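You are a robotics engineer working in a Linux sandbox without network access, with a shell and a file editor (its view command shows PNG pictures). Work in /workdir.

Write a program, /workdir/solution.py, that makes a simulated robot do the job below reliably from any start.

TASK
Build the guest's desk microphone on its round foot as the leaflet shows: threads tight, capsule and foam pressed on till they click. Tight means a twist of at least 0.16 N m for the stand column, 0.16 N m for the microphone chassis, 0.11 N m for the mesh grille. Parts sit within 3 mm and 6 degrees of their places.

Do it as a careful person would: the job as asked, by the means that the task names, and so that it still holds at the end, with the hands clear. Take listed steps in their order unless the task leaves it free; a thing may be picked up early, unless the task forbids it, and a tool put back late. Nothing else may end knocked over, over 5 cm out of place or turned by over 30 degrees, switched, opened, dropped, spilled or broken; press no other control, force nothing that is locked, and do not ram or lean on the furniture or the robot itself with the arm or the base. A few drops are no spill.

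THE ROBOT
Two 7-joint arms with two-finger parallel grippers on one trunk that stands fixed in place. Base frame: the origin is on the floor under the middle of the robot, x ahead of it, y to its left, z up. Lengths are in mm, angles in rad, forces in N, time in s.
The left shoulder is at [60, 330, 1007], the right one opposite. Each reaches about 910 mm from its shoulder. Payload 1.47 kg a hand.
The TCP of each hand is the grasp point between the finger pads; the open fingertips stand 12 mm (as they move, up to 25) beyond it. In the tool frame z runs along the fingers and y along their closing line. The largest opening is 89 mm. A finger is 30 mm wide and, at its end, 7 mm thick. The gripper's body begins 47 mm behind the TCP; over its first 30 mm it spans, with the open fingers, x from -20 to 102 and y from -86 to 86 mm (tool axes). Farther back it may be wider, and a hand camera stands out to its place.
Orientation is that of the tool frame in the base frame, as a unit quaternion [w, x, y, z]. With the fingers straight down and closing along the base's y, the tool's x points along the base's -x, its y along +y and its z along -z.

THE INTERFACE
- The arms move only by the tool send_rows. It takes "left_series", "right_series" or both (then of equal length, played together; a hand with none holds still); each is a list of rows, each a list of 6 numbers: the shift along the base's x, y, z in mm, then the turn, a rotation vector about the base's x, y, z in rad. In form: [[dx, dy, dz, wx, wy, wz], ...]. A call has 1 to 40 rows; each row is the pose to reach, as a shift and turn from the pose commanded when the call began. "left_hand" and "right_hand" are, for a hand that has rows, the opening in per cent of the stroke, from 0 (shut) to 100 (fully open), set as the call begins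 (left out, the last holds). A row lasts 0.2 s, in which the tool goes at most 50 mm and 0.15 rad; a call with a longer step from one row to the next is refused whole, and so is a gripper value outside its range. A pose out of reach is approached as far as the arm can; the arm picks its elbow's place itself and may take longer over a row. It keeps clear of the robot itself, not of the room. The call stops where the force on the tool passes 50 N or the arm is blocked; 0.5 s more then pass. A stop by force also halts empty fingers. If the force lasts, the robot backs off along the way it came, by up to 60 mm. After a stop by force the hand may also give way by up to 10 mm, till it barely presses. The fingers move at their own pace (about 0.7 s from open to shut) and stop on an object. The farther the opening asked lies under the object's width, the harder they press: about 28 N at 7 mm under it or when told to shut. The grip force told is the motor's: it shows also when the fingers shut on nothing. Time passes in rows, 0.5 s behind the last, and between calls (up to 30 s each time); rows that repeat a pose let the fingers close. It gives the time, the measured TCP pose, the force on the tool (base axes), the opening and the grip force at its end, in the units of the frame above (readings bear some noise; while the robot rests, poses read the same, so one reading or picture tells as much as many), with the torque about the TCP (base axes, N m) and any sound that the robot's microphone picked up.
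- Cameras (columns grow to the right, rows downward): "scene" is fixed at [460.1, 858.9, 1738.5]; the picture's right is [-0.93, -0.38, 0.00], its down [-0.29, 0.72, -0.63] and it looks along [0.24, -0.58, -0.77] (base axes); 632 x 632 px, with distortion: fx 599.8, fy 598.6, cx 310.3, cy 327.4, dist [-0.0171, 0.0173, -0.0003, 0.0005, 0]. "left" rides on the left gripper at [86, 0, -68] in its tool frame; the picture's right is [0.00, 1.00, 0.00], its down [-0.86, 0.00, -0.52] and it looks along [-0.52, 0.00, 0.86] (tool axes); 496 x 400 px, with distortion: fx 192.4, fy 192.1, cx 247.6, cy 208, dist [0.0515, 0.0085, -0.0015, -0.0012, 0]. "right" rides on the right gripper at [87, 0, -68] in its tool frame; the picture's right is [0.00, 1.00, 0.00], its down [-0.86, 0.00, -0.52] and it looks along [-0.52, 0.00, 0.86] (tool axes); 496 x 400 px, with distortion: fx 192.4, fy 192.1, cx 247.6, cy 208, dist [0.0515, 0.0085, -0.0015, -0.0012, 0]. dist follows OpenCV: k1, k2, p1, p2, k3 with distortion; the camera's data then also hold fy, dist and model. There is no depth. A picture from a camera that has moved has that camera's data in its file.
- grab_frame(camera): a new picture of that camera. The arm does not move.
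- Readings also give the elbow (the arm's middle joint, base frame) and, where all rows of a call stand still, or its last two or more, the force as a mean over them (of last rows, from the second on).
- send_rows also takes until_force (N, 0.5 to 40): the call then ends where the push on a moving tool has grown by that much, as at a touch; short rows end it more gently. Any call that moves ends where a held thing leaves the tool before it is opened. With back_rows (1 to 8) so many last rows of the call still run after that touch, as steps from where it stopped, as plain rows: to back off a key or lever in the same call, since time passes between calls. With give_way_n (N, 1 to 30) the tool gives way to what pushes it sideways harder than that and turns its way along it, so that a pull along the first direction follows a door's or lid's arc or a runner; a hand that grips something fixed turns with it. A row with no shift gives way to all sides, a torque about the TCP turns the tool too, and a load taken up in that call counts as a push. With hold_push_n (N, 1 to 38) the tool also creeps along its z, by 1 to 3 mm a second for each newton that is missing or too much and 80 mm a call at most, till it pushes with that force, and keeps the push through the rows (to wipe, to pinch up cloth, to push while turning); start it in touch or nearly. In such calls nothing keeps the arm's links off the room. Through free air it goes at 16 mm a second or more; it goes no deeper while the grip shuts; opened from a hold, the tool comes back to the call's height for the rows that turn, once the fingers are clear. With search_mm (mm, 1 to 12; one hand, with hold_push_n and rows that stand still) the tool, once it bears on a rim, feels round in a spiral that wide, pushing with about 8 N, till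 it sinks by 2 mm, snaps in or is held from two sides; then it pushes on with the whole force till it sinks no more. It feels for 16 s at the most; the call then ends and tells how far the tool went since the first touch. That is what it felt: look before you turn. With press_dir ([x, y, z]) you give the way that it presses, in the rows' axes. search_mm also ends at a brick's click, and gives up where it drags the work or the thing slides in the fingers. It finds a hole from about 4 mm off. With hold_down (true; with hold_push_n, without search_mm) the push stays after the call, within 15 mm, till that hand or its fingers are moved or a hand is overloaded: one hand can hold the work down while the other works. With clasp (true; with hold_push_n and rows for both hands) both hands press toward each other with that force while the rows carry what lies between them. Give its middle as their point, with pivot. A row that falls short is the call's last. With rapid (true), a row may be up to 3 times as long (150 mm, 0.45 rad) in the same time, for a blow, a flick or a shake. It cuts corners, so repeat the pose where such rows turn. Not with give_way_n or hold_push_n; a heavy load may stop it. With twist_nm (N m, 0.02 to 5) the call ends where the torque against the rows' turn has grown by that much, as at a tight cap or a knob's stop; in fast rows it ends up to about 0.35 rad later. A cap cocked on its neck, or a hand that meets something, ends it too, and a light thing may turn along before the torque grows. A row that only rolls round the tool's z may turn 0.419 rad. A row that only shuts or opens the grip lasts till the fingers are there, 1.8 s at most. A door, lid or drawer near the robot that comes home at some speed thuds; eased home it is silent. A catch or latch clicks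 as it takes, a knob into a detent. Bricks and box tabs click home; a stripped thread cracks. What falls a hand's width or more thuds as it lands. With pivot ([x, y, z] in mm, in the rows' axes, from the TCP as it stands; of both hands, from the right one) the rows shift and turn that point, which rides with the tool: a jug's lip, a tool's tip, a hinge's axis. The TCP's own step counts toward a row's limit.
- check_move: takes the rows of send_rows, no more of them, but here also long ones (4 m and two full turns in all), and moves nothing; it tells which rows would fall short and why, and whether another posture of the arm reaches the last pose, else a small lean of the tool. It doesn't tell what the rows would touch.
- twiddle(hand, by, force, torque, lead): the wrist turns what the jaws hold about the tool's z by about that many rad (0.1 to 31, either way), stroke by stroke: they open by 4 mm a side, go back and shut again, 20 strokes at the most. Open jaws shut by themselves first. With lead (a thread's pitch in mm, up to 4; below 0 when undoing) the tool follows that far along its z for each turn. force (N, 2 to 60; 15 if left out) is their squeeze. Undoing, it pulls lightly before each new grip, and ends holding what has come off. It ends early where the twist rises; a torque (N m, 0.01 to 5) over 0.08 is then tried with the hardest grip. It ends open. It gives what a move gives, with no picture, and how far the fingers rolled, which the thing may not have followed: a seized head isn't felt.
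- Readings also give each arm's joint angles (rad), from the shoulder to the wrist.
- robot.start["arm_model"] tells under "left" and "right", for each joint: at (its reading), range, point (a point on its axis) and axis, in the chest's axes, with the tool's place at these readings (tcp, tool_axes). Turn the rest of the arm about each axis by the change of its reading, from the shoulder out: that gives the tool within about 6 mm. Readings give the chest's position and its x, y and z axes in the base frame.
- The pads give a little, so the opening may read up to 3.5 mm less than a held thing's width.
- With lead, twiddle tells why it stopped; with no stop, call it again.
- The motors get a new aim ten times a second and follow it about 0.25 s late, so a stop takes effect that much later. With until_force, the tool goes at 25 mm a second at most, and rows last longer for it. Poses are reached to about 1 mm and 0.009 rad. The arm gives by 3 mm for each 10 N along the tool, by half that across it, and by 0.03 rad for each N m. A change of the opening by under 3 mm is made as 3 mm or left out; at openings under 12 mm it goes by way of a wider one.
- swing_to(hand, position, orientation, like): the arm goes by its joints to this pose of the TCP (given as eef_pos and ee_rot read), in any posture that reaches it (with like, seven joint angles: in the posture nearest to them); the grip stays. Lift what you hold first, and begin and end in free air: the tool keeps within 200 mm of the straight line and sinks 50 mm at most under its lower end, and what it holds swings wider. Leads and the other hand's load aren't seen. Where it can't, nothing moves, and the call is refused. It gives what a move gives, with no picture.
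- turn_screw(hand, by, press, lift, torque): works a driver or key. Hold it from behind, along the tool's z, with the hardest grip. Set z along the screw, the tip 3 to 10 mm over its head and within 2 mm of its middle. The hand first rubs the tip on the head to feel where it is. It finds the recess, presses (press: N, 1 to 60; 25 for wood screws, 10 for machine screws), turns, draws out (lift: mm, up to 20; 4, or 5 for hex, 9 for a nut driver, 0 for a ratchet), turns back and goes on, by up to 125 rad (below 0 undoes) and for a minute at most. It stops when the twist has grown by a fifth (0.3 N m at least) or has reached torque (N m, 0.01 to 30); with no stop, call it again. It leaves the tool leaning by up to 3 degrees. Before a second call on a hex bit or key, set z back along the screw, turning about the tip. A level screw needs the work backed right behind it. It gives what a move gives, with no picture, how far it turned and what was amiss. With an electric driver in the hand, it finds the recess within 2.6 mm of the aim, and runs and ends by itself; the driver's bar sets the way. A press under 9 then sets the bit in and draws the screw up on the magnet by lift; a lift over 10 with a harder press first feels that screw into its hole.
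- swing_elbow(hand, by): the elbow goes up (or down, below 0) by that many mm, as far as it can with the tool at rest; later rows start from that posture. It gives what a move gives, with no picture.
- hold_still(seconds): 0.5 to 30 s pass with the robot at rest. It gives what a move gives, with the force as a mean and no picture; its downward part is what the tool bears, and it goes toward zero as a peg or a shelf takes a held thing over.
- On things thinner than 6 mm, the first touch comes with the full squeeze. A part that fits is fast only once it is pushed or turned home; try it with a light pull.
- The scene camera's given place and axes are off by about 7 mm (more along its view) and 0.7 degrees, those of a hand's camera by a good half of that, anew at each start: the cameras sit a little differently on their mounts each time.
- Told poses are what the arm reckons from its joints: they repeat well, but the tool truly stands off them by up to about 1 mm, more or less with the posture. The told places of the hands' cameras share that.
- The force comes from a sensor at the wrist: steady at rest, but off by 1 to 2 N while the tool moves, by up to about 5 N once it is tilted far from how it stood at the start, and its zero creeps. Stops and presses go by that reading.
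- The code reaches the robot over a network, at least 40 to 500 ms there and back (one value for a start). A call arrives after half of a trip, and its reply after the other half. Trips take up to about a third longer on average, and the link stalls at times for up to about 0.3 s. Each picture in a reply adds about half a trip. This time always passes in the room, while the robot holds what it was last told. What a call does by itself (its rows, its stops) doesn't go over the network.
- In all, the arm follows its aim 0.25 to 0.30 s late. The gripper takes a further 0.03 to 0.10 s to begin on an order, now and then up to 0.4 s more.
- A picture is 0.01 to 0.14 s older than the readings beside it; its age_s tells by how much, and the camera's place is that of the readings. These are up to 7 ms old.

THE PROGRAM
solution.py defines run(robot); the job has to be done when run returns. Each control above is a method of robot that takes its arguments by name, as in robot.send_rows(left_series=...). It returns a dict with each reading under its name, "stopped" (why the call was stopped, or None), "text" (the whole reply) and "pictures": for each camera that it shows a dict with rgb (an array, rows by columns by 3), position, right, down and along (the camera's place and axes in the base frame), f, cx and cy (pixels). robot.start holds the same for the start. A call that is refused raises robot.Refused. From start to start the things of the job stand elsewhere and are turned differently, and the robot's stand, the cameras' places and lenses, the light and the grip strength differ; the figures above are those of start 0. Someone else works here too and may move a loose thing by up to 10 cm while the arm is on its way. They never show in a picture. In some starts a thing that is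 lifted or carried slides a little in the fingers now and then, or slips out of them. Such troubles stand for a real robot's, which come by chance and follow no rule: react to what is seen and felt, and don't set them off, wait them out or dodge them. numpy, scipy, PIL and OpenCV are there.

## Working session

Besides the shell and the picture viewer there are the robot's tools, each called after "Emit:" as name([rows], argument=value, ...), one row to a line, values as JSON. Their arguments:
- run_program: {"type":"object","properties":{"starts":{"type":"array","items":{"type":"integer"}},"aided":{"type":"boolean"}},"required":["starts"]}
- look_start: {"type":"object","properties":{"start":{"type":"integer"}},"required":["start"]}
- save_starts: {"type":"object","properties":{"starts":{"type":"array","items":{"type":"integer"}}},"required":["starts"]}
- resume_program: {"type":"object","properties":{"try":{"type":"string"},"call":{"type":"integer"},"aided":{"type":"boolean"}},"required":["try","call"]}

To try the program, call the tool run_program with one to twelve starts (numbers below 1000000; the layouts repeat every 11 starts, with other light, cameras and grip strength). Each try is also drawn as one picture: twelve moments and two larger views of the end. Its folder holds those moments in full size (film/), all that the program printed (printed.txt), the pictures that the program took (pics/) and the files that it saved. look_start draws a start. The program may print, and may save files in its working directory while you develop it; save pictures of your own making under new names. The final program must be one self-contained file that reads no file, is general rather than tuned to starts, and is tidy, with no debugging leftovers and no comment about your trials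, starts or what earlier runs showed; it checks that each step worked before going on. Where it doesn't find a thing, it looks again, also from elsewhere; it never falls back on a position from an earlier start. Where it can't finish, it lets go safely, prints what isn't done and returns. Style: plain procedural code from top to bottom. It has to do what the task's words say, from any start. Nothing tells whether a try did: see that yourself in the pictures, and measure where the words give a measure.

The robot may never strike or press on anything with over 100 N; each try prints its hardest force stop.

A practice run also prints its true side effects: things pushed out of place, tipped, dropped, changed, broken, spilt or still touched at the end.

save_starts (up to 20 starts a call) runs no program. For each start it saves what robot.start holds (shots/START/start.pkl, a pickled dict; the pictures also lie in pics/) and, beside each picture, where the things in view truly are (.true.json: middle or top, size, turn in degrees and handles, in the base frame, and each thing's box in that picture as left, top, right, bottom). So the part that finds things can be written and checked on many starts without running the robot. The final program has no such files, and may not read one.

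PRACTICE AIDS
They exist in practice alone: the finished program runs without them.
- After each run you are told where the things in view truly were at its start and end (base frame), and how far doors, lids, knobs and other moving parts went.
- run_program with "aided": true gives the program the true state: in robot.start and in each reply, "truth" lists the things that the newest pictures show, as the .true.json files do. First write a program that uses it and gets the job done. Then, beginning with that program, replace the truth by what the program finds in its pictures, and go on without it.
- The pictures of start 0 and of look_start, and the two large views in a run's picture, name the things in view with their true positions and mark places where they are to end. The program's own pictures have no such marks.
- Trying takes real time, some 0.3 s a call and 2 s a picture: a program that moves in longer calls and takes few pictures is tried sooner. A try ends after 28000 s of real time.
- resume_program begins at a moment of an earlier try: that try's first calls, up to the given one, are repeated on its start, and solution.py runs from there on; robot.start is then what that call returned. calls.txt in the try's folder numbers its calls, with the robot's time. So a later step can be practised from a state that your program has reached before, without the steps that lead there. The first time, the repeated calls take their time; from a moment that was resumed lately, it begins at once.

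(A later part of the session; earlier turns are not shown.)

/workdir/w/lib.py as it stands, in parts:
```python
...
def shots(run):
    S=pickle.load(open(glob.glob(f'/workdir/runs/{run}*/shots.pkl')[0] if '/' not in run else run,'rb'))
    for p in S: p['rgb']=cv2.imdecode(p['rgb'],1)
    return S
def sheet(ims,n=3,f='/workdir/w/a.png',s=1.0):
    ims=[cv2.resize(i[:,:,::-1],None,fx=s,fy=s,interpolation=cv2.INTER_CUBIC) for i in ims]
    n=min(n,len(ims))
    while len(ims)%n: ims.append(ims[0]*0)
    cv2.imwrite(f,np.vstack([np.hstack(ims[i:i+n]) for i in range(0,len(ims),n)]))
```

```bash
cd /workdir && cat src/v.py && cat src/f.py
```

```text
def turned(vector):
    return cv2.Rodrigues(np.asarray(vector, float))[0]


def drum(radius, bottom, top, bore=0., top_radius=None, at=(0, 0, 0), turn=(0, 0, 0)):
    return dict(radii=(radius, top_radius or radius), bore=bore, low=np.array([-1e3, -1e3, bottom]),
                high=np.array([1e3, 1e3, top]), at=np.array(at, float), turn=turned(turn))


def block(low, high, yaw=0.):
    return dict(low=np.minimum(low, high) * 1., high=np.maximum(low, high) * 1., at=np.zeros(3), turn=turned((0, 0, yaw)))


DIAGONALS = np.pi / 4 + np.arange(4) * np.pi / 2
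SHAPE = dict(
    tray=[block((-160, -110, 0), (160, 110, 8))],
    foot=[drum(78, 0, 16), drum(78, 16, 20, top_radius=73.2), drum(4.3, 20, 44.5), block((53, -10.4, 20), (67.2, 10.4, 39.5))],
    ring=[drum(20.8, 0, 10, bore=5.3)],
    column=[drum(11.4, 0, 62.7), drum(4, 62.7, 81.7)],
    cube=[block((-26, -26, 0), (26, 26, 36)), drum(12.8, 0, 36)],
    mount=[drum(50, 30, 42, bore=46.3), drum(28.5, 33.5, 41, bore=26), drum(13.4, 0, 9),
           *[block((13.4, -3.8, 0), (50, 3.8, 3), a) for a in DIAGONALS], *[block((47, -3.8, 3), (50, 3.8, 30), a) for a in DIAGONALS]],
    screen=[block((-3, -6, 0), (3, 6, 22)), drum(7, 22, 46), drum(3, 46, 152), drum(38, -4.5, 4.5, at=(0, 0, 190), turn=(0, np.pi / 2, 0))],
    chassis=[drum(24, 0, 20), drum(20.7, 20, 26), *[block((13.6, -5.5, 26), (19.3, 5.5, 85), a) for a in (0, np.pi)]],
    board=[block((-15.5, -1, 0), (15.5, 1, 54))],
    sleeve=[drum(24, 0, 63.5, bore=21)],
    capsule=[drum(18.2, 6, 14.3), drum(15.8, 14.3, 29)],
    grille=[drum(23.7, 0, 7), drum(23.3, 7, 45.3), drum(23.3, 45.3, 49.5, top_radius=21)],
    foam=[drum(29.2, 0, 46), drum(20, 46, 50.5, top_radius=19)])


def fingertip(opening):
    """How far the fingertips stand beyond the TCP."""
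    return np.interp(opening, [0, 30, 48, 59, 75, 89], [24.5, 24, 22.8, 21, 17, 12])


def picture(hand):
    view = dict(state['robot'].grab_frame(camera=hand)['pictures'][hand])
    view.update(hand=hand, tcp=tcp(hand), axes=axes(hand), width=width(hand))
    return prepare(view)


def prepare(view):
    view['smooth'] = cv2.GaussianBlur(np.float32(view['rgb']), (0, 0), .8)
    slope = np.stack([cv2.Scharr(view['smooth'], -1, *d, scale=1 / 32) for d in ((1, 0), (0, 1))], -1)
    size = np.linalg.norm(slope, axis=-1)
    slope = np.take_along_axis(slope, size.argmax(-1)[..., None, None], 2)[:, :, 0]
    view['slope'] = slope / (size.max(-1)[..., None] + 3)
    half, tip = view['width'] / 2, fingertip(view['width'])
    view['fingers'] = [block((-24, -54, -100), (24, 54, -45))]
    for side in (1, -1):
        view['fingers'] += [block((-16, side * (half - 1), -47), (16, side * (half + 15), tip + 1)),
                            block((-20, side * (half + 5), -80), (20, side * (half + 50), -12))]
    return view


def camera(view):
    """The camera's axes (as rows) and place, with the measured error of its mount taken out."""
    error = state['mount'][view['hand']]
    told = np.array([view['right'], view['down'], view['along']], float)
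    return turned(error[3:]) @ told, view['position'] + error[:3] @ told


def project(view, points):
    turn, place = camera(view)
    x, y, depth = np.moveaxis((points - place) @ turn.T, -1, 0)
    x, y = np.where(depth > 5, [x, y] / np.maximum(depth, 5), 3).clip(-3, 3)
    k1, k2, p1, p2, k3 = view['dist']
    r = x * x + y * y
    gain = 1 + r * (k1 + r * (k2 + r * k3))
    gain = np.where(r < 4, gain, 3)
    u = x * gain + 2 * p1 * x * y + p2 * (r + 2 * x * x)
    v = y * gain + p1 * (r + 2 * y * y) + 2 * p2 * x * y
    return np.stack([u * view['f'] + view['cx'], v * view['fy'] + view['cy']], -1)


def sample(image, pixels):
    flat = np.float32(pixels).reshape(-1, 2)
    grid = np.resize(flat, (len(flat) // 1000 + 1, 1000, 2))
    values = cv2.remap(image, grid, None, cv2.INTER_LINEAR).reshape(-1, *image.shape[2:])
    return values[:len(flat)].reshape(pixels.shape[:-1] + image.shape[2:])


def hidden(solids, points, eye):
    """Which points the solids hide from the eye."""
    blocked = np.zeros(len(points), bool)
    for solid in solids:
        start = (points - solid['at']) @ solid['turn']
        ray = (eye - points) @ solid['turn'] + 1e-9
        cuts = np.sort([(solid['low'] + .3 - start) / ray, (solid['high'] - .3 - start) / ray], 0)
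        enter, leave = cuts[0].max(1).clip(0), cuts[1].min(1).clip(None, 1)
        hit = enter < leave
        if 'radii' in solid:
            nearest = -(start * ray)[:, :2].sum(1) / (ray[:, :2] ** 2).sum(1)
            radii = [np.linalg.norm((start + ray * t[:, None])[:, :2], axis=1) for t in (nearest.clip(enter, leave), enter, leave)]
            hit &= (radii[0] < min(solid['radii']) - .3) & (np.maximum(radii[1], radii[2]) > solid['bore'] + .3)
        blocked |= hit
    return blocked


def outline(solids, eye, spacing=2.):
    """Points on the edges and contours that the eye sees, with their directions."""
    points, ways, circles = [], [], set()
    for solid in solids:
        low, high, lines, curves = solid['low'], solid['high'], [], []
        if 'radii' in solid:
            (below, above), bore = solid['radii'], solid['bore']
            for radius, level in sorted({(below, low[2]), (above, high[2]), (bore, low[2]), (bore, high[2])} - circles):
                circles.add((radius, level))
                angle = np.linspace(0, 2 * np.pi, int(2 * np.pi * radius / spacing), endpoint=False)
                c, s, zero = np.cos(angle), np.sin(angle), 0 * angle
                curves.append((np.c_[radius * c, radius * s, zero + level], np.c_[-s, c, zero]))
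            x, y, z = (eye - solid['at']) @ solid['turn']
            cosine = (below + (above - below) * (z - low[2]) / (high[2] - low[2])) / (np.hypot(x, y) + 1e-9)
            for angle in np.arctan2(y, x) + np.arccos(cosine) * np.array([1, -1]) if abs(cosine) < 1 else ():
                out = np.array([np.cos(angle), np.sin(angle)])
                lines.append((np.r_[below * out, low[2]], np.r_[above * out, high[2]]))
        else:
            corners = [np.where([k & 1, k & 2, k & 4], high, low) for k in range(8)]
            lines = [(corners[k], corners[k | bit]) for k in range(8) for bit in (1, 2, 4) if not k & bit]
        for a, b in lines:
            length = np.linalg.norm(b - a)
            steps = np.arange(spacing / 2, length, spacing)[:, None]
            curves.append((a + (b - a) * steps / length, (b - a) / length + 0 * steps))
        points += [p @ solid['turn'].T + solid['at'] for p, _ in curves]
        ways += [w @ solid['turn'].T for _, w in curves]
    points, ways = np.vstack(points), np.vstack(ways)
    seen = ~hidden(solids, points, eye)
    return points[seen], ways[seen]


def standing(x, y, yaw=0., level=TRAY):
    return turned((0, 0, yaw)), np.array([x, y, level], float)


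def shifted(place, change):
    """A place (axes, origin) moved and turned in its own axes."""
    return place[0] @ turned(change[3:]), place[1] + place[0] @ change[:3]


def in_sight(view, points, others=()):
    eye, pixels = camera(view)[1], project(view, points)
    seen = ((pixels > 4) & (pixels < np.array(view['rgb'].shape[1::-1]) - 5)).all(-1)
    for solids, (turn, origin) in [(view['fingers'], (view['axes'], view['tcp'])), *others]:
        seen &= ~hidden(solids, (points - origin) @ turn, (eye - origin) @ turn)
    return seen


def edges(view, solids, place, others=()):
    """The visible edge points of a thing in its own axes, and the normals of their pictures."""
    turn, origin = place
    eye = (camera(view)[1] - origin) @ turn
    points, ways = outline(solids, eye, np.linalg.norm(eye) / 100)
    seen = in_sight(view, points @ turn.T + origin, others)
    points, ways = points[seen], ways[seen]
    along = project(view, (points + ways * .5) @ turn.T + origin) - project(view, points @ turn.T + origin)
    return points, along[:, ::-1] * [1, -1] / (np.linalg.norm(along, axis=1, keepdims=True) + 1e-9)


def support(view, solids, place, shifts, others=()):
    """For each shift of the thing, the sum of the picture's agreement with its edges; and the number of edge points."""
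    points, normals = edges(view, solids, place, others)
    slope = sample(view['slope'], project(view, points @ place[0].T + place[1] + shifts[:, None]))
    agreement = np.abs((slope * normals).sum(-1)) - np.abs(slope[..., 0] * normals[:, 1] - slope[..., 1] * normals[:, 0])
    return agreement.sum(-1), len(points)


def nearest_edges(view, pixels, normals, reach):
    """The strongest edge on each normal, as an offset in pixels and a weight."""
    steps = np.arange(-reach - 1, reach + 1.1, .5)
    profile = sample(view['smooth'], pixels[:, None] + normals[:, None] * steps[:, None])
    rise = np.linalg.norm(profile[:, 2:] - profile[:, :-2], axis=-1)
    rise = cv2.blur(rise, (3, 1))
    peaks = (rise[:, 1:-1] >= rise[:, :-2]) & (rise[:, 1:-1] > rise[:, 2:])
    best = (rise[:, 1:-1] * peaks * np.exp(-.5 * (steps[2:-2] / reach) ** 2)).argmax(1)
    a, b, c = (rise[np.arange(len(best)), best + k] for k in range(3))
    offset = steps[best + 2] + (.25 * (c - a) / (2 * b - a - c + 1e-6)).clip(-.5, .5)
    return offset, peaks.any(1) * b ** 2 / (b ** 2 + 100)


def normal_equations(view, solids, place, reach, others=()):
    """Least squares of one picture's edges for the thing's place and the camera's mount."""
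    points, normals = edges(view, solids, place, others)
    if len(points) < 5:
        return np.zeros((12, 12)), np.zeros(12)
    pixels = project(view, points @ place[0].T + place[1])
    offset, weight = nearest_edges(view, pixels, normals, reach)
    slopes, mount = [], state['mount'][view['hand']]
    for change in np.diag([.1, .1, .1, .001, .001, .001] * 2):
        turn, origin = shifted(place, change[:6])
        state['mount'][view['hand']] = mount + change[6:]
        slopes.append(((project(view, points @ turn.T + origin) - pixels) * normals).sum(1) / change.sum())
    state['mount'][view['hand']] = mount
    slopes = np.array(slopes)
    weight = weight / (1 + (offset / (.35 * reach)) ** 2)
    return slopes * weight @ slopes.T, slopes * weight @ offset


def refine(views, solids, place, freedom, others=(), reaches=(3, 3, 2, 2, 1.5, 1.5)):
    """Fits a thing's edges to the pictures; freedom is how far it may shift and turn in its own axes."""
    stiffness, total = 1 / np.maximum(freedom, 1e-6) ** 2, np.zeros(6)
    for reach in reaches:
        sums = [normal_equations(view, solids, place, reach, others) for view in views]
        change = np.linalg.solve(sum(s[0][:6, :6] for s in sums) + np.diag(stiffness), sum(s[1][:6] for s in sums) - stiffness * total)
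        place, total = shifted(place, change), total + change
    return place


def agreement(views, solids, place, others=(), shifts=np.zeros((1, 3))):
    sums = [support(view, solids, place, shifts, others) for view in views]
    return sum(s[0] for s in sums) / (sum(s[1] for s in sums) + 10)


def search(views, solids, places, span, step, others=()):
    """The best of these places, each tried on a level grid round it."""
    ticks = np.arange(-(span // step), span // step + 1) * step
    shifts = np.array([(x, y, 0) for x in ticks for y in ticks], float)
    scores = np.array([agreement(views, solids, place, others, shifts) for place in places])
    which, where = np.unravel_index(scores.argmax(), scores.shape)
    return places[which][0], places[which][1] + shifts[where]


def heading(place):
    return np.arctan2(place[0][1, 0], place[0][0, 0])


def fit_mount(views, solids, place, others=()):
    """Finds how the camera sits on its hand, and the foot's place, from pictures of the foot at several poses."""
    hand = views[0]['hand']
    state['mount'][hand] = np.zeros(6)
    levels = [shifted(place, np.array([0, 0, z, 0, 0, 0])) for z in np.arange(-12, 12.1, 2)]
    seen = [search([view], solids, levels, 15, 1.5, others)[1] - place[1] for view in views]
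    rows = [np.c_[np.eye(3)[:, :2], -camera(view)[0].T] for view in views]
    rough = np.linalg.lstsq(np.vstack(rows), np.hstack(seen), rcond=None)[0]
    place, total = (place[0], place[1] + np.r_[rough[:2], 0]), np.r_[np.zeros(6), rough[2:], np.zeros(3)]
    stiffness = 1 / np.array([50, 50, .1, 1e-6, 1e-6, .3, 3, 3, 3, .004, .004, .004]) ** 2
    for reach in (3, 3, 2, 2, 2, 1.5, 1.5, 1.5):
        state['mount'][hand] = total[6:]
        sums = [normal_equations(view, solids, place, reach, others) for view in views]
        change = np.linalg.solve(sum(s[0] for s in sums) + np.diag(stiffness), sum(s[1] for s in sums) - stiffness * total)
        place, total = shifted(place, change[:6]), total + change
    state['mount'][hand] = total[6:]
    return place


def filling(solids, count=70):
    """Points spread evenly through the solids."""
    points = []
    for solid in solids:
        reach = max(solid.get('radii', [1e3]))
        low, high = np.maximum(solid['low'], [-reach, -reach, -1e3]), np.minimum(solid['high'], [reach, reach, 1e3])
        inner = np.random.default_rng(0).uniform(low, high, (int(np.prod(high - low) ** .67) + 5, 3))
        if 'radii' in solid:
            radius = np.hypot(inner[:, 0], inner[:, 1])
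            inner = inner[(radius < reach) & (radius >= solid['bore'])]
        points.append(inner @ solid['turn'].T + solid['at'])
    points = np.vstack(points)
    return points[np.linspace(0, len(points) - 1, count).astype(int)]


FILLING = {name: filling(solids) for name, solids in SHAPE.items()}
HUE = dict(ring=(20, 11, .5), cube=(172, 18, .25), board=(135, 28, .25), sleeve=(221, 14, .45), capsule=(48, 13, .3), foam=(0, 10, .55))
YAWS = dict(cube=np.radians(np.arange(0, 90, 7.5)), mount=np.radians(np.arange(0, 90, 6)), screen=np.radians(np.arange(0, 180, 15)),
            chassis=np.radians(np.arange(0, 180, 10)), board=np.radians(np.arange(0, 180, 10)))


def likeness(view, name):
    """For each pixel, from 0 to 1, whether it has the look of that thing."""
    if name not in view:
        rgb = view['smooth'] / state['white'][view['hand']]
        grey = rgb.mean(-1) / np.percentile(rgb.mean(-1), 90)
        hue, saturation, _ = cv2.split(cv2.cvtColor(np.float32(rgb), cv2.COLOR_RGB2HSV))
        if name in HUE:
            middle, spread, least = HUE[name]
            like = (np.abs(wrap(hue - middle, 360)) < spread) & (saturation > least)
        elif name == 'tray':
            like = (grey > .7) & (saturation < .2)
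        elif name == 'foot':
            like = (grey > .45) & (saturation < .25)
        elif name in ('mount', 'screen'):
            like = ((.55 - grey) * 5) * (saturation < .35)
        elif name == 'grille':
            pits = cv2.morphologyEx(grey, cv2.MORPH_BLACKHAT, np.ones((7, 7)))
            like = cv2.blur(np.float32((pits > .05) & (saturation < .2)), (7, 7)) * 3
        else:
            soft = cv2.GaussianBlur(rgb, (0, 0), 1.2)
            warmth = 1.5 * (soft @ [1, 1, -2]) / (soft.sum(-1) + 50)
            like = ((warmth - .008) * 50) * (saturation < .22) * (grey > .3)
        view[name] = np.float32(like).clip(0, 1)
    return view[name]


def coverage(views, name, place, others=(), shifts=np.zeros((1, 3))):
    """For each shift of the thing, how much of it lies on pixels that have its look."""
    points, total, count = FILLING[name] @ place[0].T + place[1], np.zeros(len(shifts)), 3
    for view in views:
        seen = points[in_sight(view, points, others)]
        total, count = total + sample(likeness(view, name), project(view, seen + shifts[:, None])).sum(-1), count + len(seen)
    return total / count


def level_grid(span_x, span_y, step):
    x, y = np.mgrid[-(span_x // step):span_x // step + 1, -(span_y // step):span_y // step + 1] * step
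    return np.c_[x.ravel(), y.ravel(), np.zeros(x.size)]


def best_place(views, name, places, shifts, others=()):
    scores = np.array([agreement(views, SHAPE[name], place, others, shifts) + .6 * coverage(views, name, place, others, shifts)
                       for place in places])
    which, where = np.unravel_index(scores.argmax(), scores.shape)
    return places[which][0], places[which][1] + shifts[where]


def peaks(spots, heat, count):
    found, heat = [], heat.copy()
    least = max(.5 * heat.max(), .05)
    while len(found) < count and heat.max() > least:
        found.append(spots[heat.argmax()])
        heat[np.linalg.norm(spots - found[-1], axis=1) < 25] = -1
    return found


def find_tray(views, hand):
    """A tray is a light oblong with a darker desk all round it."""
    spots = level_grid(160, 200, 8) + [620, 300 * SIDE[hand], DESK + 4]
    border = np.array([(x, y, 0) for x in np.linspace(-1, 1, 9) for y in np.linspace(-1, 1, 7) if max(abs(x), abs(y)) == 1])
    best = (-np.inf, None)
    for yaw in np.radians(np.arange(-114, -65, 4)):
        inner, outer = ([sample(likeness(view, 'tray'), project(view, spots[:, None] + (border * size) @ turned((0, 0, yaw)).T))
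                         for view in views] for size in ((150, 100, 0), (170, 120, 0)))
        heat = np.mean(inner, (0, 2)) - np.mean(outer, (0, 2))
        if heat.max() > best[0]:
            best = (heat.max(), standing(*spots[heat.argmax(), :2], yaw, DESK))
    places = [shifted(best[1], np.array([0, 0, z, 0, 0, a])) for z in (-8, -4, 0, 4, 8) for a in (-.04, -.02, 0, .02, .04)]
    place = refine(views, SHAPE['tray'], best_place(views, 'tray', places, level_grid(10, 10, 2.5)), [5, 5, 5, 0, 0, .05])
    return place if best[0] > .25 else None


def floor_at(x, y):
    for turn, origin in state['trays'].values():
        if (np.abs((np.array([x, y, DESK]) - origin) @ turn)[:2] < (160, 110)).all():
            return TRAY
    on_foot = state['foot'] is not None and np.hypot(*(state['foot'][1][:2] - (x, y))) < 75
    return FOOT_TOP if on_foot else DESK


def find_foot(views, spots):
    disc = SHAPE['foot'][:2]
    middle = standing(*spots.mean(0)[:2], 0, DESK)
    shifts = spots - spots.mean(0)
    spot = middle[1] + shifts[agreement(views, disc, middle, (), shifts).argmax()]
    place = refine(views, disc, (middle[0], spot), [3, 3, 2, 0, 0, 0])
    places = [shifted(place, np.array([0, 0, 0, 0, 0, a])) for a in np.radians(np.arange(0, 360, 2))]
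    place = max(places, key=lambda p: agreement(views, SHAPE['foot'][3:], p)[0]
                + np.mean([sample(likeness(view, 'mount'), project(view, p[1] + p[0] @ [60, 0, 32])) for view in views]))
    place = refine(views, SHAPE['foot'], place, [3, 3, 2, 0, 0, .1])
    return (place[0], np.r_[place[1][:2], DESK]) if agreement(views, SHAPE['foot'], place)[0] > .35 else None


def find_upright(views, name, spots, others=()):
    """The best place of a standing part near these spots, and how well it fits."""
    spots = np.c_[spots[:, :2], np.full(len(spots), TRAY)]
    weights = [in_sight(view, spots + [0, 0, min(SIZE[name][1] / 2, 30)], others) for view in views]
    heat = sum(weight * sample(likeness(view, name), project(view, spots[:, None] + FILLING[name][::2])).mean(-1)
               for view, weight in zip(views, weights)) / (np.sum(weights, 0) + .2)
    lean = .03 if name in ('board', 'screen') else 0
    best = (0., None)
    for x, y, _ in peaks(spots, heat, 3):
        places = [standing(x, y, yaw, floor_at(x, y)) for yaw in YAWS.get(name, [0])]
        place = best_place(views, name, places, level_grid(12, 12, 2), others)
        place = refine(views, SHAPE[name], place, [2, 2, .3, lean, lean, .1 * (name in YAWS)], others)
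        score = agreement(views, SHAPE[name], place, others)[0] * coverage(views, name, place, others)[0]
        if score > best[0]:
            best = (score, place)
    return best
```

```bash
cd /workdir && cat w/lib.py w/dv.py w/t5.py w/res.py w/t6.py w/t4.py w/t2.py; cat w/base.py | head -80
```

```text
import numpy as np, cv2, pickle, json, glob, os
from scipy.spatial.transform import Rotation as Rot
def K(p): return np.array([[p['f'],0,p['cx']],[0,p.get('fy',p['f']),p['cy']],[0,0,1.]])
def Rc(p): return np.array([p['right'],p['down'],p['along']],float)
def proj(p,X):
    X=np.atleast_2d(np.asarray(X,float)); c=(X-np.asarray(p['position']))@Rc(p).T
    x=c[:,0]/c[:,2]; y=c[:,1]/c[:,2]; k1,k2,p1,p2,k3=p['dist']; r=x*x+y*y
    s=1+k1*r+k2*r*r+k3*r**3
    u=x*s+2*p1*x*y+p2*(r+2*x*x); v=y*s+p1*(r+2*y*y)+2*p2*x*y
    return np.c_[u*p['f']+p['cx'],v*p['fy']+p['cy']]
def ray(p,uv):
    uv=np.asarray(uv,float).reshape(-1,1,2)
    n=cv2.undistortPointsIter(uv,K(p),np.asarray(p['dist'],float),None,None,(3,50,1e-9)).reshape(-1,2)
    d=np.c_[n,np.ones(len(n))]@Rc(p); return d/np.linalg.norm(d,axis=1,keepdims=True)
def onz(p,uv,z):
    d=ray(p,uv); o=np.asarray(p['position'],float); return o+d*((z-o[2])/d[:,2])[:,None]
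def tri(obs):
    A=np.zeros((3,3));b=np.zeros(3)
    for p,uv in obs:
        d=ray(p,uv)[0]; M=np.eye(3)-np.outer(d,d); A+=M; b+=M@np.asarray(p['position'])
    return np.linalg.solve(A,b)
def start(i): return pickle.load(open(f'/workdir/shots/{i}/start.pkl','rb'))
def loadpic(f):
    p=json.load(open(f[:-4]+'.json')); p['rgb']=cv2.imread(f)[:,:,::-1].copy()
    for k in ('position','right','down','along','dist'): p[k]=np.array(p[k],float)
    return p
def shots(run):
    S=pickle.load(open(glob.glob(f'/workdir/runs/{run}*/shots.pkl')[0] if '/' not in run else run,'rb'))
    for p in S: p['rgb']=cv2.imdecode(p['rgb'],1)
    return S
def sheet(ims,n=3,f='/workdir/w/a.png',s=1.0):
    ims=[cv2.resize(i[:,:,::-1],None,fx=s,fy=s,interpolation=cv2.INTER_CUBIC) for i in ims]
    n=min(n,len(ims))
    while len(ims)%n: ims.append(ims[0]*0)
    cv2.imwrite(f,np.vstack([np.hstack(ims[i:i+n]) for i in range(0,len(ims),n)]))
from lib import *
import sys, time
np.set_printoptions(precision=2,suppress=True,linewidth=200)
for f in ('m','v','f'): exec(open(f'/workdir/src/{f}.py').read())
RUNS=['015_start24']+[f'016_start{i}' for i in (22,23,25,26,27,28,29,30,31,32)]
def reset(): state.update(mount={h:np.zeros(6) for h in SIDE},white={h:np.ones(3) for h in SIDE},trays={},foot=None)
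reset()
def tplace(p,n):
    t=p['truth'][n]; return standing(*t['centre'][:2],np.radians(t['yaw']),t['foot_top_z'][0])
def draw(p,items,half=60,s=3,c=None):
    P=[project(p,edges(p,SHAPE[n] if isinstance(n,str) else n,pl)[0]@pl[0].T+pl[1]) for n,pl in items]
    if c is None: c=((P[0].min(0)+P[0].max(0))/2) if len(P[0]) else np.array([248,200])
    M=np.array([[s,0,-(c[0]-half)*s],[0,s,-(c[1]-half)*s]],float)
    im=cv2.warpAffine(p['rgb'],M,(int(2*half*s),int(2*half*s)),flags=cv2.INTER_CUBIC)
    for q in np.vstack(P):
        u,v=np.round(M@[*q,1]).astype(int)
        if 0<=u<im.shape[1] and 0<=v<im.shape[0]: im[v:v+2,u:u+2]=(255,0,255)
    return im
def calib_all(S,h,names,tags):
    # joint fit: camera + xy,yaw of each thing
    obs={}
    for n in names:
        V=[p for p in S if p['hand']==h and (p['tag']=='cal' if n=='foot' else False)]
        if V: obs[n]=[V,tplace(V[0],n)]
    return obs
def calib(V,place,solids):
    h=V[0]['hand']; st=1/np.array([50,50,.3,1e-6,1e-6,.3,4,4,4,.008,.008,.008])**2; tot=np.r_[np.zeros(6),state['mount'][h]]
    for reach in (8,8,6,4,3,2,2,1.5,1.5):
        s=[normal_equations(v,solids,place,reach) for v in V]
        d=np.linalg.solve(sum(a for a,b in s)+np.diag(st),sum(b for a,b in s)-st*tot); tot+=d
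        place=shifted(place,d[:6]); state['mount'][h]=tot[6:].copy()
    return place
from dv import *
C=pickle.load(open('cal.pkl','rb'))
K=dict(left=['ring','cube','mount','screen','column'],right=['foam','sleeve','capsule','board','grille','chassis'])
PER=dict(cube=90,mount=90,screen=180,chassis=180,board=180,foot=360)
RES={}
def rep(key,n,sc,pl,v,r):
    if pl is None: print(r,key,'NONE'); return
    t=v['truth'][n]; c=pl[1]+pl[0]@[0,0,SIZE[n][1]/2 if n in SIZE else 0]; e=np.linalg.norm(c[:2]-t['centre'][:2]); a=abs(wrap(np.degrees(heading(pl))-t['yaw'],PER[n])) if n in PER else 0
    RES.setdefault(key,[]).append((sc,e,a))
    if e>(12 if key[0]=='ov' else 2) or a>5: print(r,key,round(sc,2),round(e,1),round(a,1))
for r in RUNS[int(sys.argv[1])::2]:
    S=shots(r); reset(); t0=time.time()
    for h in SIDE:
        V=[prepare(p) for p in S if p['tag'][:2]=='ov' and p['hand']==h]
        tr=find_tray(V,h); pts=FILLING['tray']@tr[0].T+tr[1]
        w=np.median(np.vstack([sample(v['smooth'],project(v,pts[in_sight(v,pts)])) for v in V[:2]]),0); state['white'][h]=w/w.mean()
        RES.setdefault(('ov','tray'),[]).append((agreement(V,SHAPE['tray'],tr)[0],tr[1][2]-DESK+(C[r,h][0][:3]@camera(V[0])[0])[2],0))
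        state['mount'][h]=np.r_[camera(V[0])[0]@[0,0,DESK-tr[1][2]],0,0,0]; tr[1][2]=DESK; state['trays'][h]=tr
        f=find_foot(V[1:],level_grid(180,180,4)+[660,0,0]); rep(('ov','foot'),'foot',1,f,V[-1],r)
        oth=[]
        for n in K[h]:
            sc,pl=find_upright(V,n,level_grid(150,100,4)@tr[0].T+tr[1],oth); rep(('ov',n),n,sc,pl,V[-1],r); oth.append((SHAPE[n],pl))
    t1=time.time()
    for h in SIDE: state['mount'][h]=C[r,h][0]
    for p in S:
        n=p['tag'].split('_')[0]
        if p['tag'].endswith('hover') and n!='foot':
            sc,pl=find_upright([prepare(p)],n,level_grid(70,70,3)+p['tcp']); rep(('hv',n),n,sc,pl,p,r)
print(t1-t0,time.time()-t1)
pickle.dump(RES,open(f'res{sys.argv[1]}.pkl','wb'))
from dv import *
a,b=[pickle.load(open(f'res{i}.pkl','rb')) for i in (0,1)]
for k in a: x=np.array(a[k]+b.get(k,[])); print(k,'score',x[:,0].min().round(2),np.median(x[:,0]).round(2),'err',np.median(x[:,1]).round(1),x[:,1].max().round(1),'yaw',x[:,2].max().round(1))
from dv import *
C=pickle.load(open('cal.pkl','rb'))
VAR={('grille',0):SHAPE['grille'],('grille',1):[drum(23.7,0,7),drum(23.3,7,47.5)],('grille',2):[drum(23.7,0,47.5)],('column',0):SHAPE['column'],('chassis',0):SHAPE['chassis'],('capsule',0):SHAPE['capsule'],('capsule',1):[drum(15.8,14.3,29.3)],('foam',0):SHAPE['foam'],('foam',1):[drum(29.2,0,46.5)],('foam',2):[drum(29.2, 0, 46), drum(20, 46, 49.5, top_radius=19)],('mount',0):SHAPE['mount']}
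R={}
g=level_grid(8,8,.5)
for r in RUNS:
    D={p['tag']:p for p in shots(r)}
    for h in SIDE: state['mount'][h]=C[r,h][0]
    for (n,k),sol in VAR.items():
        for tag in ('hover','grip','over'):
            v=D[n+'_'+tag]
            if 'smooth' not in v: prepare(v)
            p=tplace(v,n); sc=agreement([v],sol,p,(),g); d=np.linalg.norm(g,axis=1); i=np.where(d<1.8,sc,-1).argmax()
            R.setdefault((n,k,tag),[]).append((sc[i],sc[i]-sc[np.linalg.norm(g-g[i],axis=1)>2].max(),(g[i]@v['axes'])[0]))
for (n,k) in VAR:
    print(n,k,*[(t,np.array([x[:,0].min(),x[:,1].min(),x[:,1].mean(),x[:,2].mean(),x[:,2].std()])) for t in ('hover','grip','over') for x in [np.array(R[n,k,t])]])
from dv import *
C=pickle.load(open('cal.pkl','rb'))
N=['ring','column','cube','mount','chassis','board','sleeve','capsule','grille','foam']
R={n:[] for n in N}
for r in RUNS:
    D={p['tag']:p for p in shots(r)}
    for h in SIDE: state['mount'][h]=C[r,h][0]
    for n in N:
        a,b,c=[prepare(D[n+'_'+k]) for k in('hover','grip','over')]
        if c['width']<1 or abs(c['width']-b['width'])>3: continue
        pa=refine([a],SHAPE[n],tplace(a,n),[2,2,.1,.05*(n=='board'),0,.02]); pb=refine([b],SHAPE[n],tplace(b,n),[2,2,.1,0,0,.02])
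        rel=(b['axes'].T@pb[0],(pb[1]-b['tcp'])@b['axes'])
        p0=(c['axes']@rel[0],c['tcp']+c['axes']@rel[1])
        sh=np.array([(0,0,z) for z in np.arange(-12,12.1,.5)]); k=agreement([c],SHAPE[n],p0,(),sh).argmax()
        pc=refine([c],SHAPE[n],(p0[0],p0[1]+sh[k]),[.3,.3,5,0,0,.0])
        ta,tb,tc=(pa[1]-b['tcp'])@b['axes'],rel[1],(pc[1]-c['tcp'])@c['axes']
        tz=(np.array(c['truth'][n]['centre'])-c['tcp'])@c['axes']-(np.array(b['truth'][n]['centre'])-b['tcp'])@b['axes']
        dy=np.degrees(wrap(np.radians(c['truth'][n]['yaw']-b['truth'][n]['yaw'])-heading((c['axes'],))+heading((b['axes'],))))
        R[n].append([tb[0]-ta[0],tb[1],tc[0]-tb[0],tc[1],tc[2]-tb[2]-tz[2],((pb[1]-tplace(b,n)[1])@b['axes'])[0]])
        if abs(tc[0]-tb[0])>.6 or abs(dy)>2 or abs(tz[2])>2: print(r,n,tc-tb,tz,round(dy))
print('grip-hover x, grip y, over-grip x, over y, z err, grip-truth x')
for n in N: print(n,np.mean(R[n],0),np.std(R[n],0))
from dv import *
C={}
for r in RUNS:
    S=shots(r)
    for h in SIDE:
        V=[prepare(p) for p in S if p['tag']=='cal' and p['hand']==h]; t=time.time()
        pl=fit_mount(V,SHAPE['foot'],tplace(V[0],'foot')); m=state['mount'][h]; C[r,h]=(m,pl)
        print(r,h,(pl[1]-tplace(V[0],'foot')[1])[:2],m[:3],np.degrees(m[3:]),round(max([np.linalg.norm(refine([v],SHAPE['foot'],pl,[9,9,0,0,0,0])[1]-pl[1]) for v in V]),2),agreement(V,SHAPE['foot'],pl),round(time.time()-t,1))
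pickle.dump(C,open('cal.pkl','wb'))
import numpy as np, cv2, json, pickle
from scipy.spatial.transform import Rotation as Rot
S = {}
def upd(r):
    S['r'] = r
    for t in r.get('truth') or []: S.setdefault('T', {})[t['name'].split()[-1]] = t
    return r
def pose(h):
    r = S['r']; q = r[h + '_ee_rot']
    return np.array(r[h + '_eef_pos'], float), Rot.from_quat([q[1], q[2], q[3], q[0]]).as_matrix()
def quat(R):
    x, y, z, w = Rot.from_matrix(R).as_quat()
    return [float(w), float(x), float(y), float(z)]
def Rz(a): return Rot.from_rotvec([0, 0, a]).as_matrix()
def Ry(a): return Rot.from_rotvec([0, a, 0]).as_matrix()
def Rx(a): return Rot.from_rotvec([a, 0, 0]).as_matrix()
def down(yaw=0.0, pitch=0.0):
    "yaw: azimuth of tool x; pitch: fingers swung toward that azimuth"
    return Rz(yaw) @ Ry(-pitch) @ np.diag([1., -1., -1.])
def rows_to(h, p, R, step=45., turn=0.14):
    p0, R0 = pose(h)
    d = np.array(p, float) - p0; w = Rot.from_matrix(R @ R0.T).as_rotvec()
    n = int(max(1, np.ceil(np.linalg.norm(d) / step), np.ceil(np.linalg.norm(w) / turn)))
    return [[float(x) for x in np.r_[d, w] * (i + 1) / n] for i in range(n)]
def go(h, p, R, step=45., **kw):
    for _ in range(3):
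        rows = rows_to(h, p, R, step)
        r = upd(S['robot'].send_rows(**{h + '_series': rows[:40]}, **kw))
        if len(rows) <= 40 or r['stopped']: break
    print('go', h, np.round(p, 1), '->', r[h + '_eef_pos'], r[h + '_joint angles'], 'F', r[h + '_ft_force'], r['stopped'], list(r.get('pictures', {})))
    return r
def swing(h, p, R, **kw):
    try:
        r = upd(S['robot'].swing_to(hand=h, position=[float(x) for x in p], orientation=quat(R), **kw))
        print('swing', h, np.round(p, 1), '->', r[h + '_eef_pos'], r[h + '_joint angles'], r['stopped'])
        return r
    except S['robot'].Refused as e:
        print('swing refused', h, p, e)
def snap(c):
    r = S['robot'].grab_frame(camera=c); S['truth'] = r.get('truth')
    return r['pictures'][c]
def T(name):
    return S.get('T', {}).get(name)
def show(tag, h, *names):
    r = S['r']
    std = ('time_s', 'left_', 'right_', 'chest', 'left joints', 'right joints')
    extra = [l.replace('the force on the tool changed by as much as was asked', 'force').split('; the commanded')[0] for l in r['text'].split('\n') if not l.startswith(std)]
    print(tag, r[h + '_eef_pos'], 'F', r[h + '_ft_force'], 'T', r[h + '_torque'], 'w', r[h + '_grip_width'], r[h + '_grasp_force'], extra or '',
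          *[(n, T(n)['centre'], T(n)['yaw'], T(n)['tilt']) for n in names if T(n)])
def send(h, rows, hand=None, **kw):
    if hand is not None: kw[h + '_hand'] = float(np.clip(hand / 0.89, 0, 100))
    return upd(S['robot'].send_rows(**{h + '_series': [[float(x) for x in r] for r in rows]}, **kw))
def mv(h, p, R=None, step=45., **kw):
    if R is None: R = pose(h)[1]
    return send(h, rows_to(h, p, R, step), **kw)
def rel(h, d, n=1, w=(0, 0, 0), **kw):
    return send(h, [np.r_[d, w] * (i + 1) / n for i in range(n)], **kw)
def grip(h, w): return send(h, [[0] * 6], hand=w)
def fine(h, p, R, **kw):
    mv(h, p, R, **kw)
    for _ in range(3):
        if np.linalg.norm(pose(h)[0] - p) < 0.3: break
        mv(h, p, R)
def shot(c, name):
    p = snap(c); S.setdefault('shots', {})[name] = dict(p, tool=pose(c) if c != 'scene' else None, truth=S['truth'], width=S['r'].get(c + '_grip_width'))
    pickle.dump(S['shots'], open('shots.pkl', 'wb'))
```

View /workdir/start0/pics/000_scene.png

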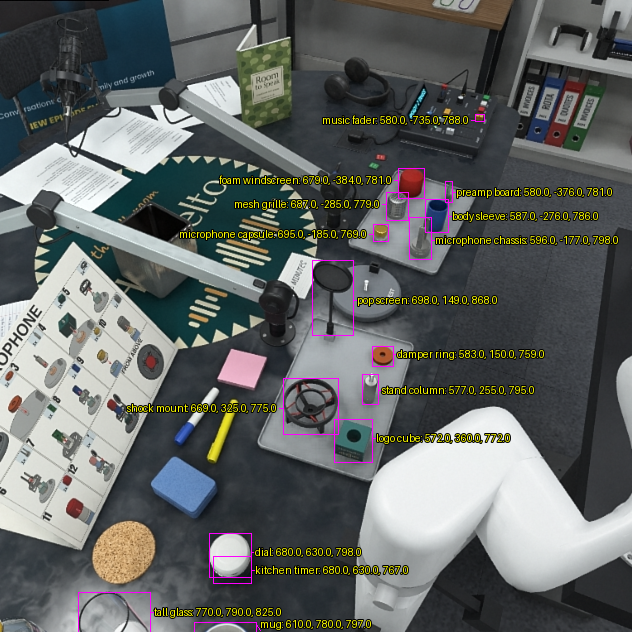

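View /workdir/w/leaflet.png

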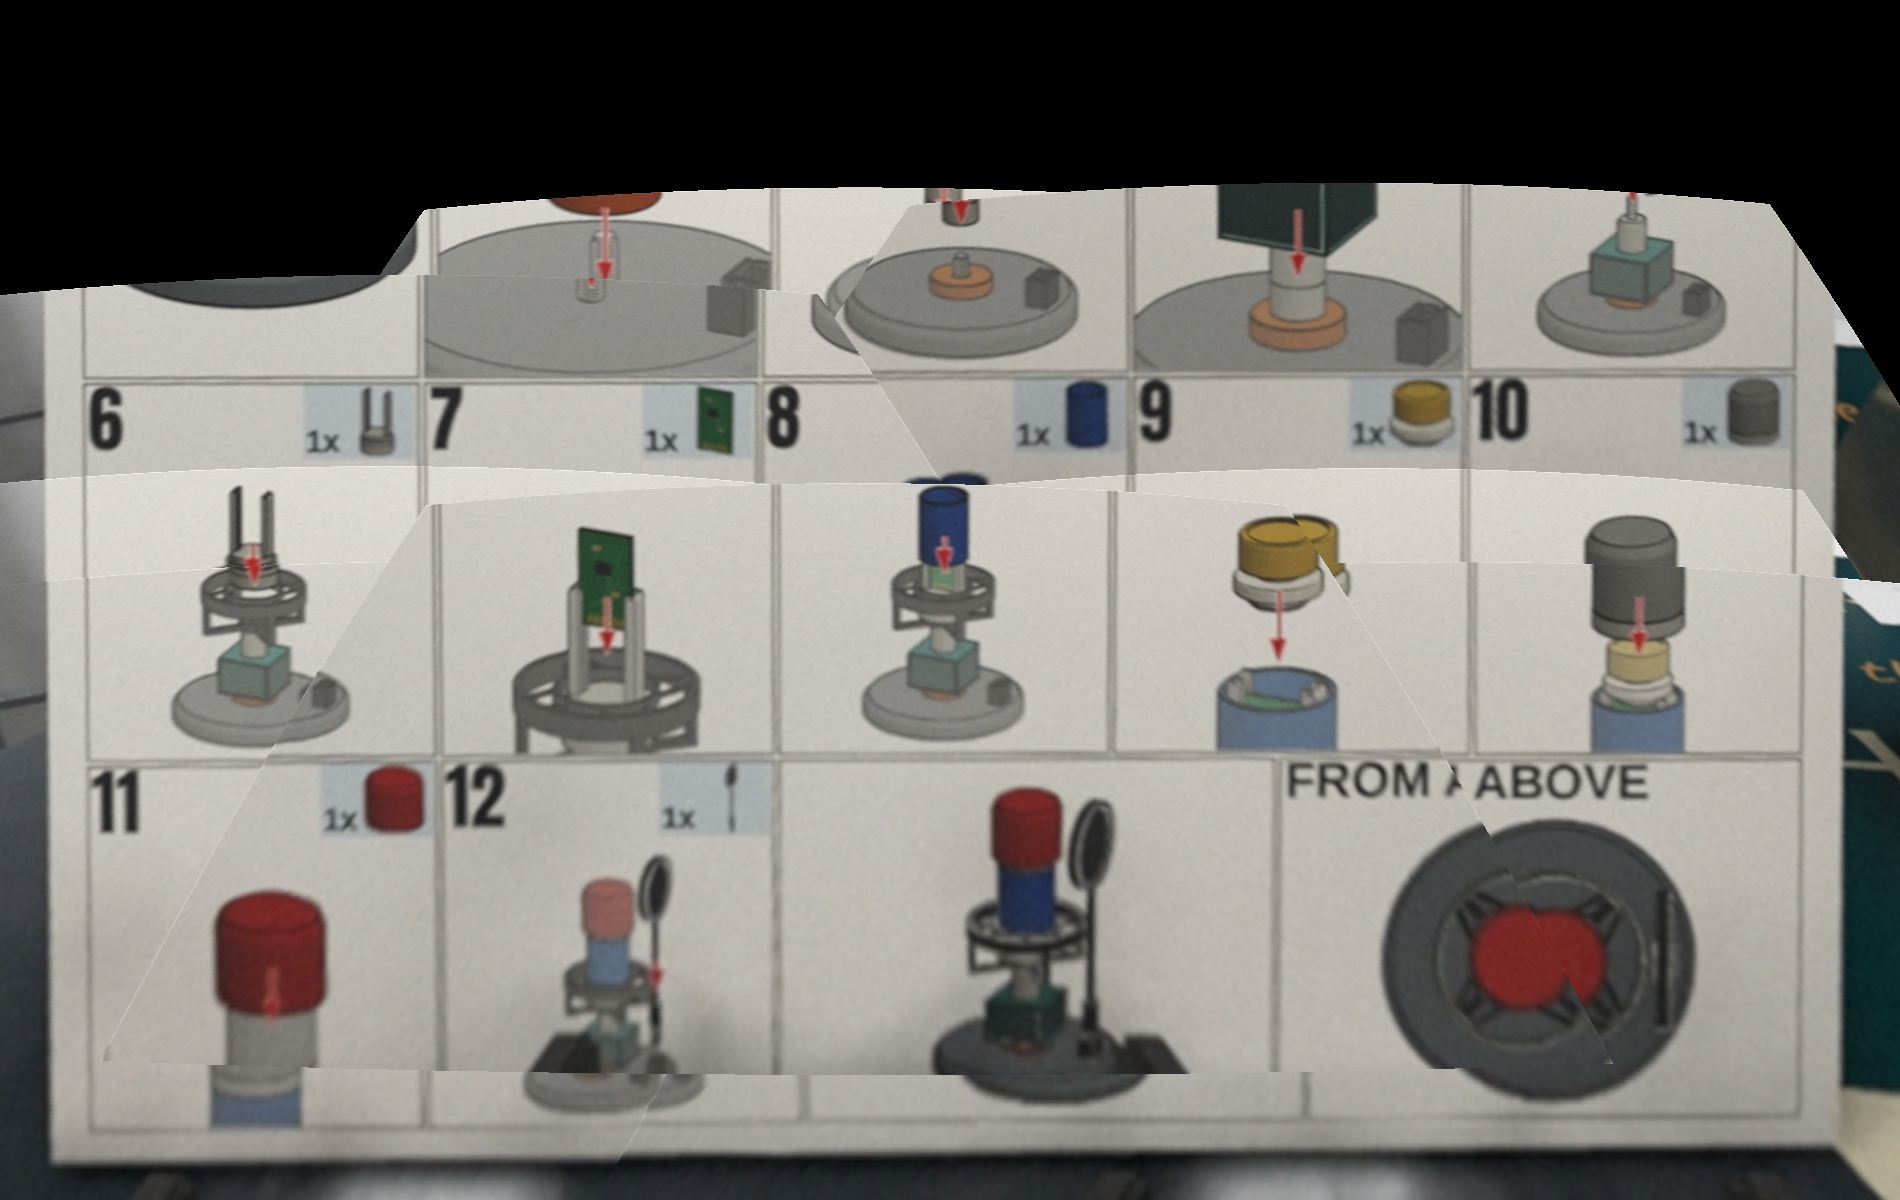

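```bash
cd /workdir/w && cat > t1.py <<'E'
from dv import *
S=shots('016_start26')
sheet([p['rgb'] for p in S if p['tag'] in('ov0','ov1','ov2','screen_a','screen_b','screen_c','board_hover','grille_hover','cube_hover')],4)
E
python3 t1.py
```

```text
(no output)
```

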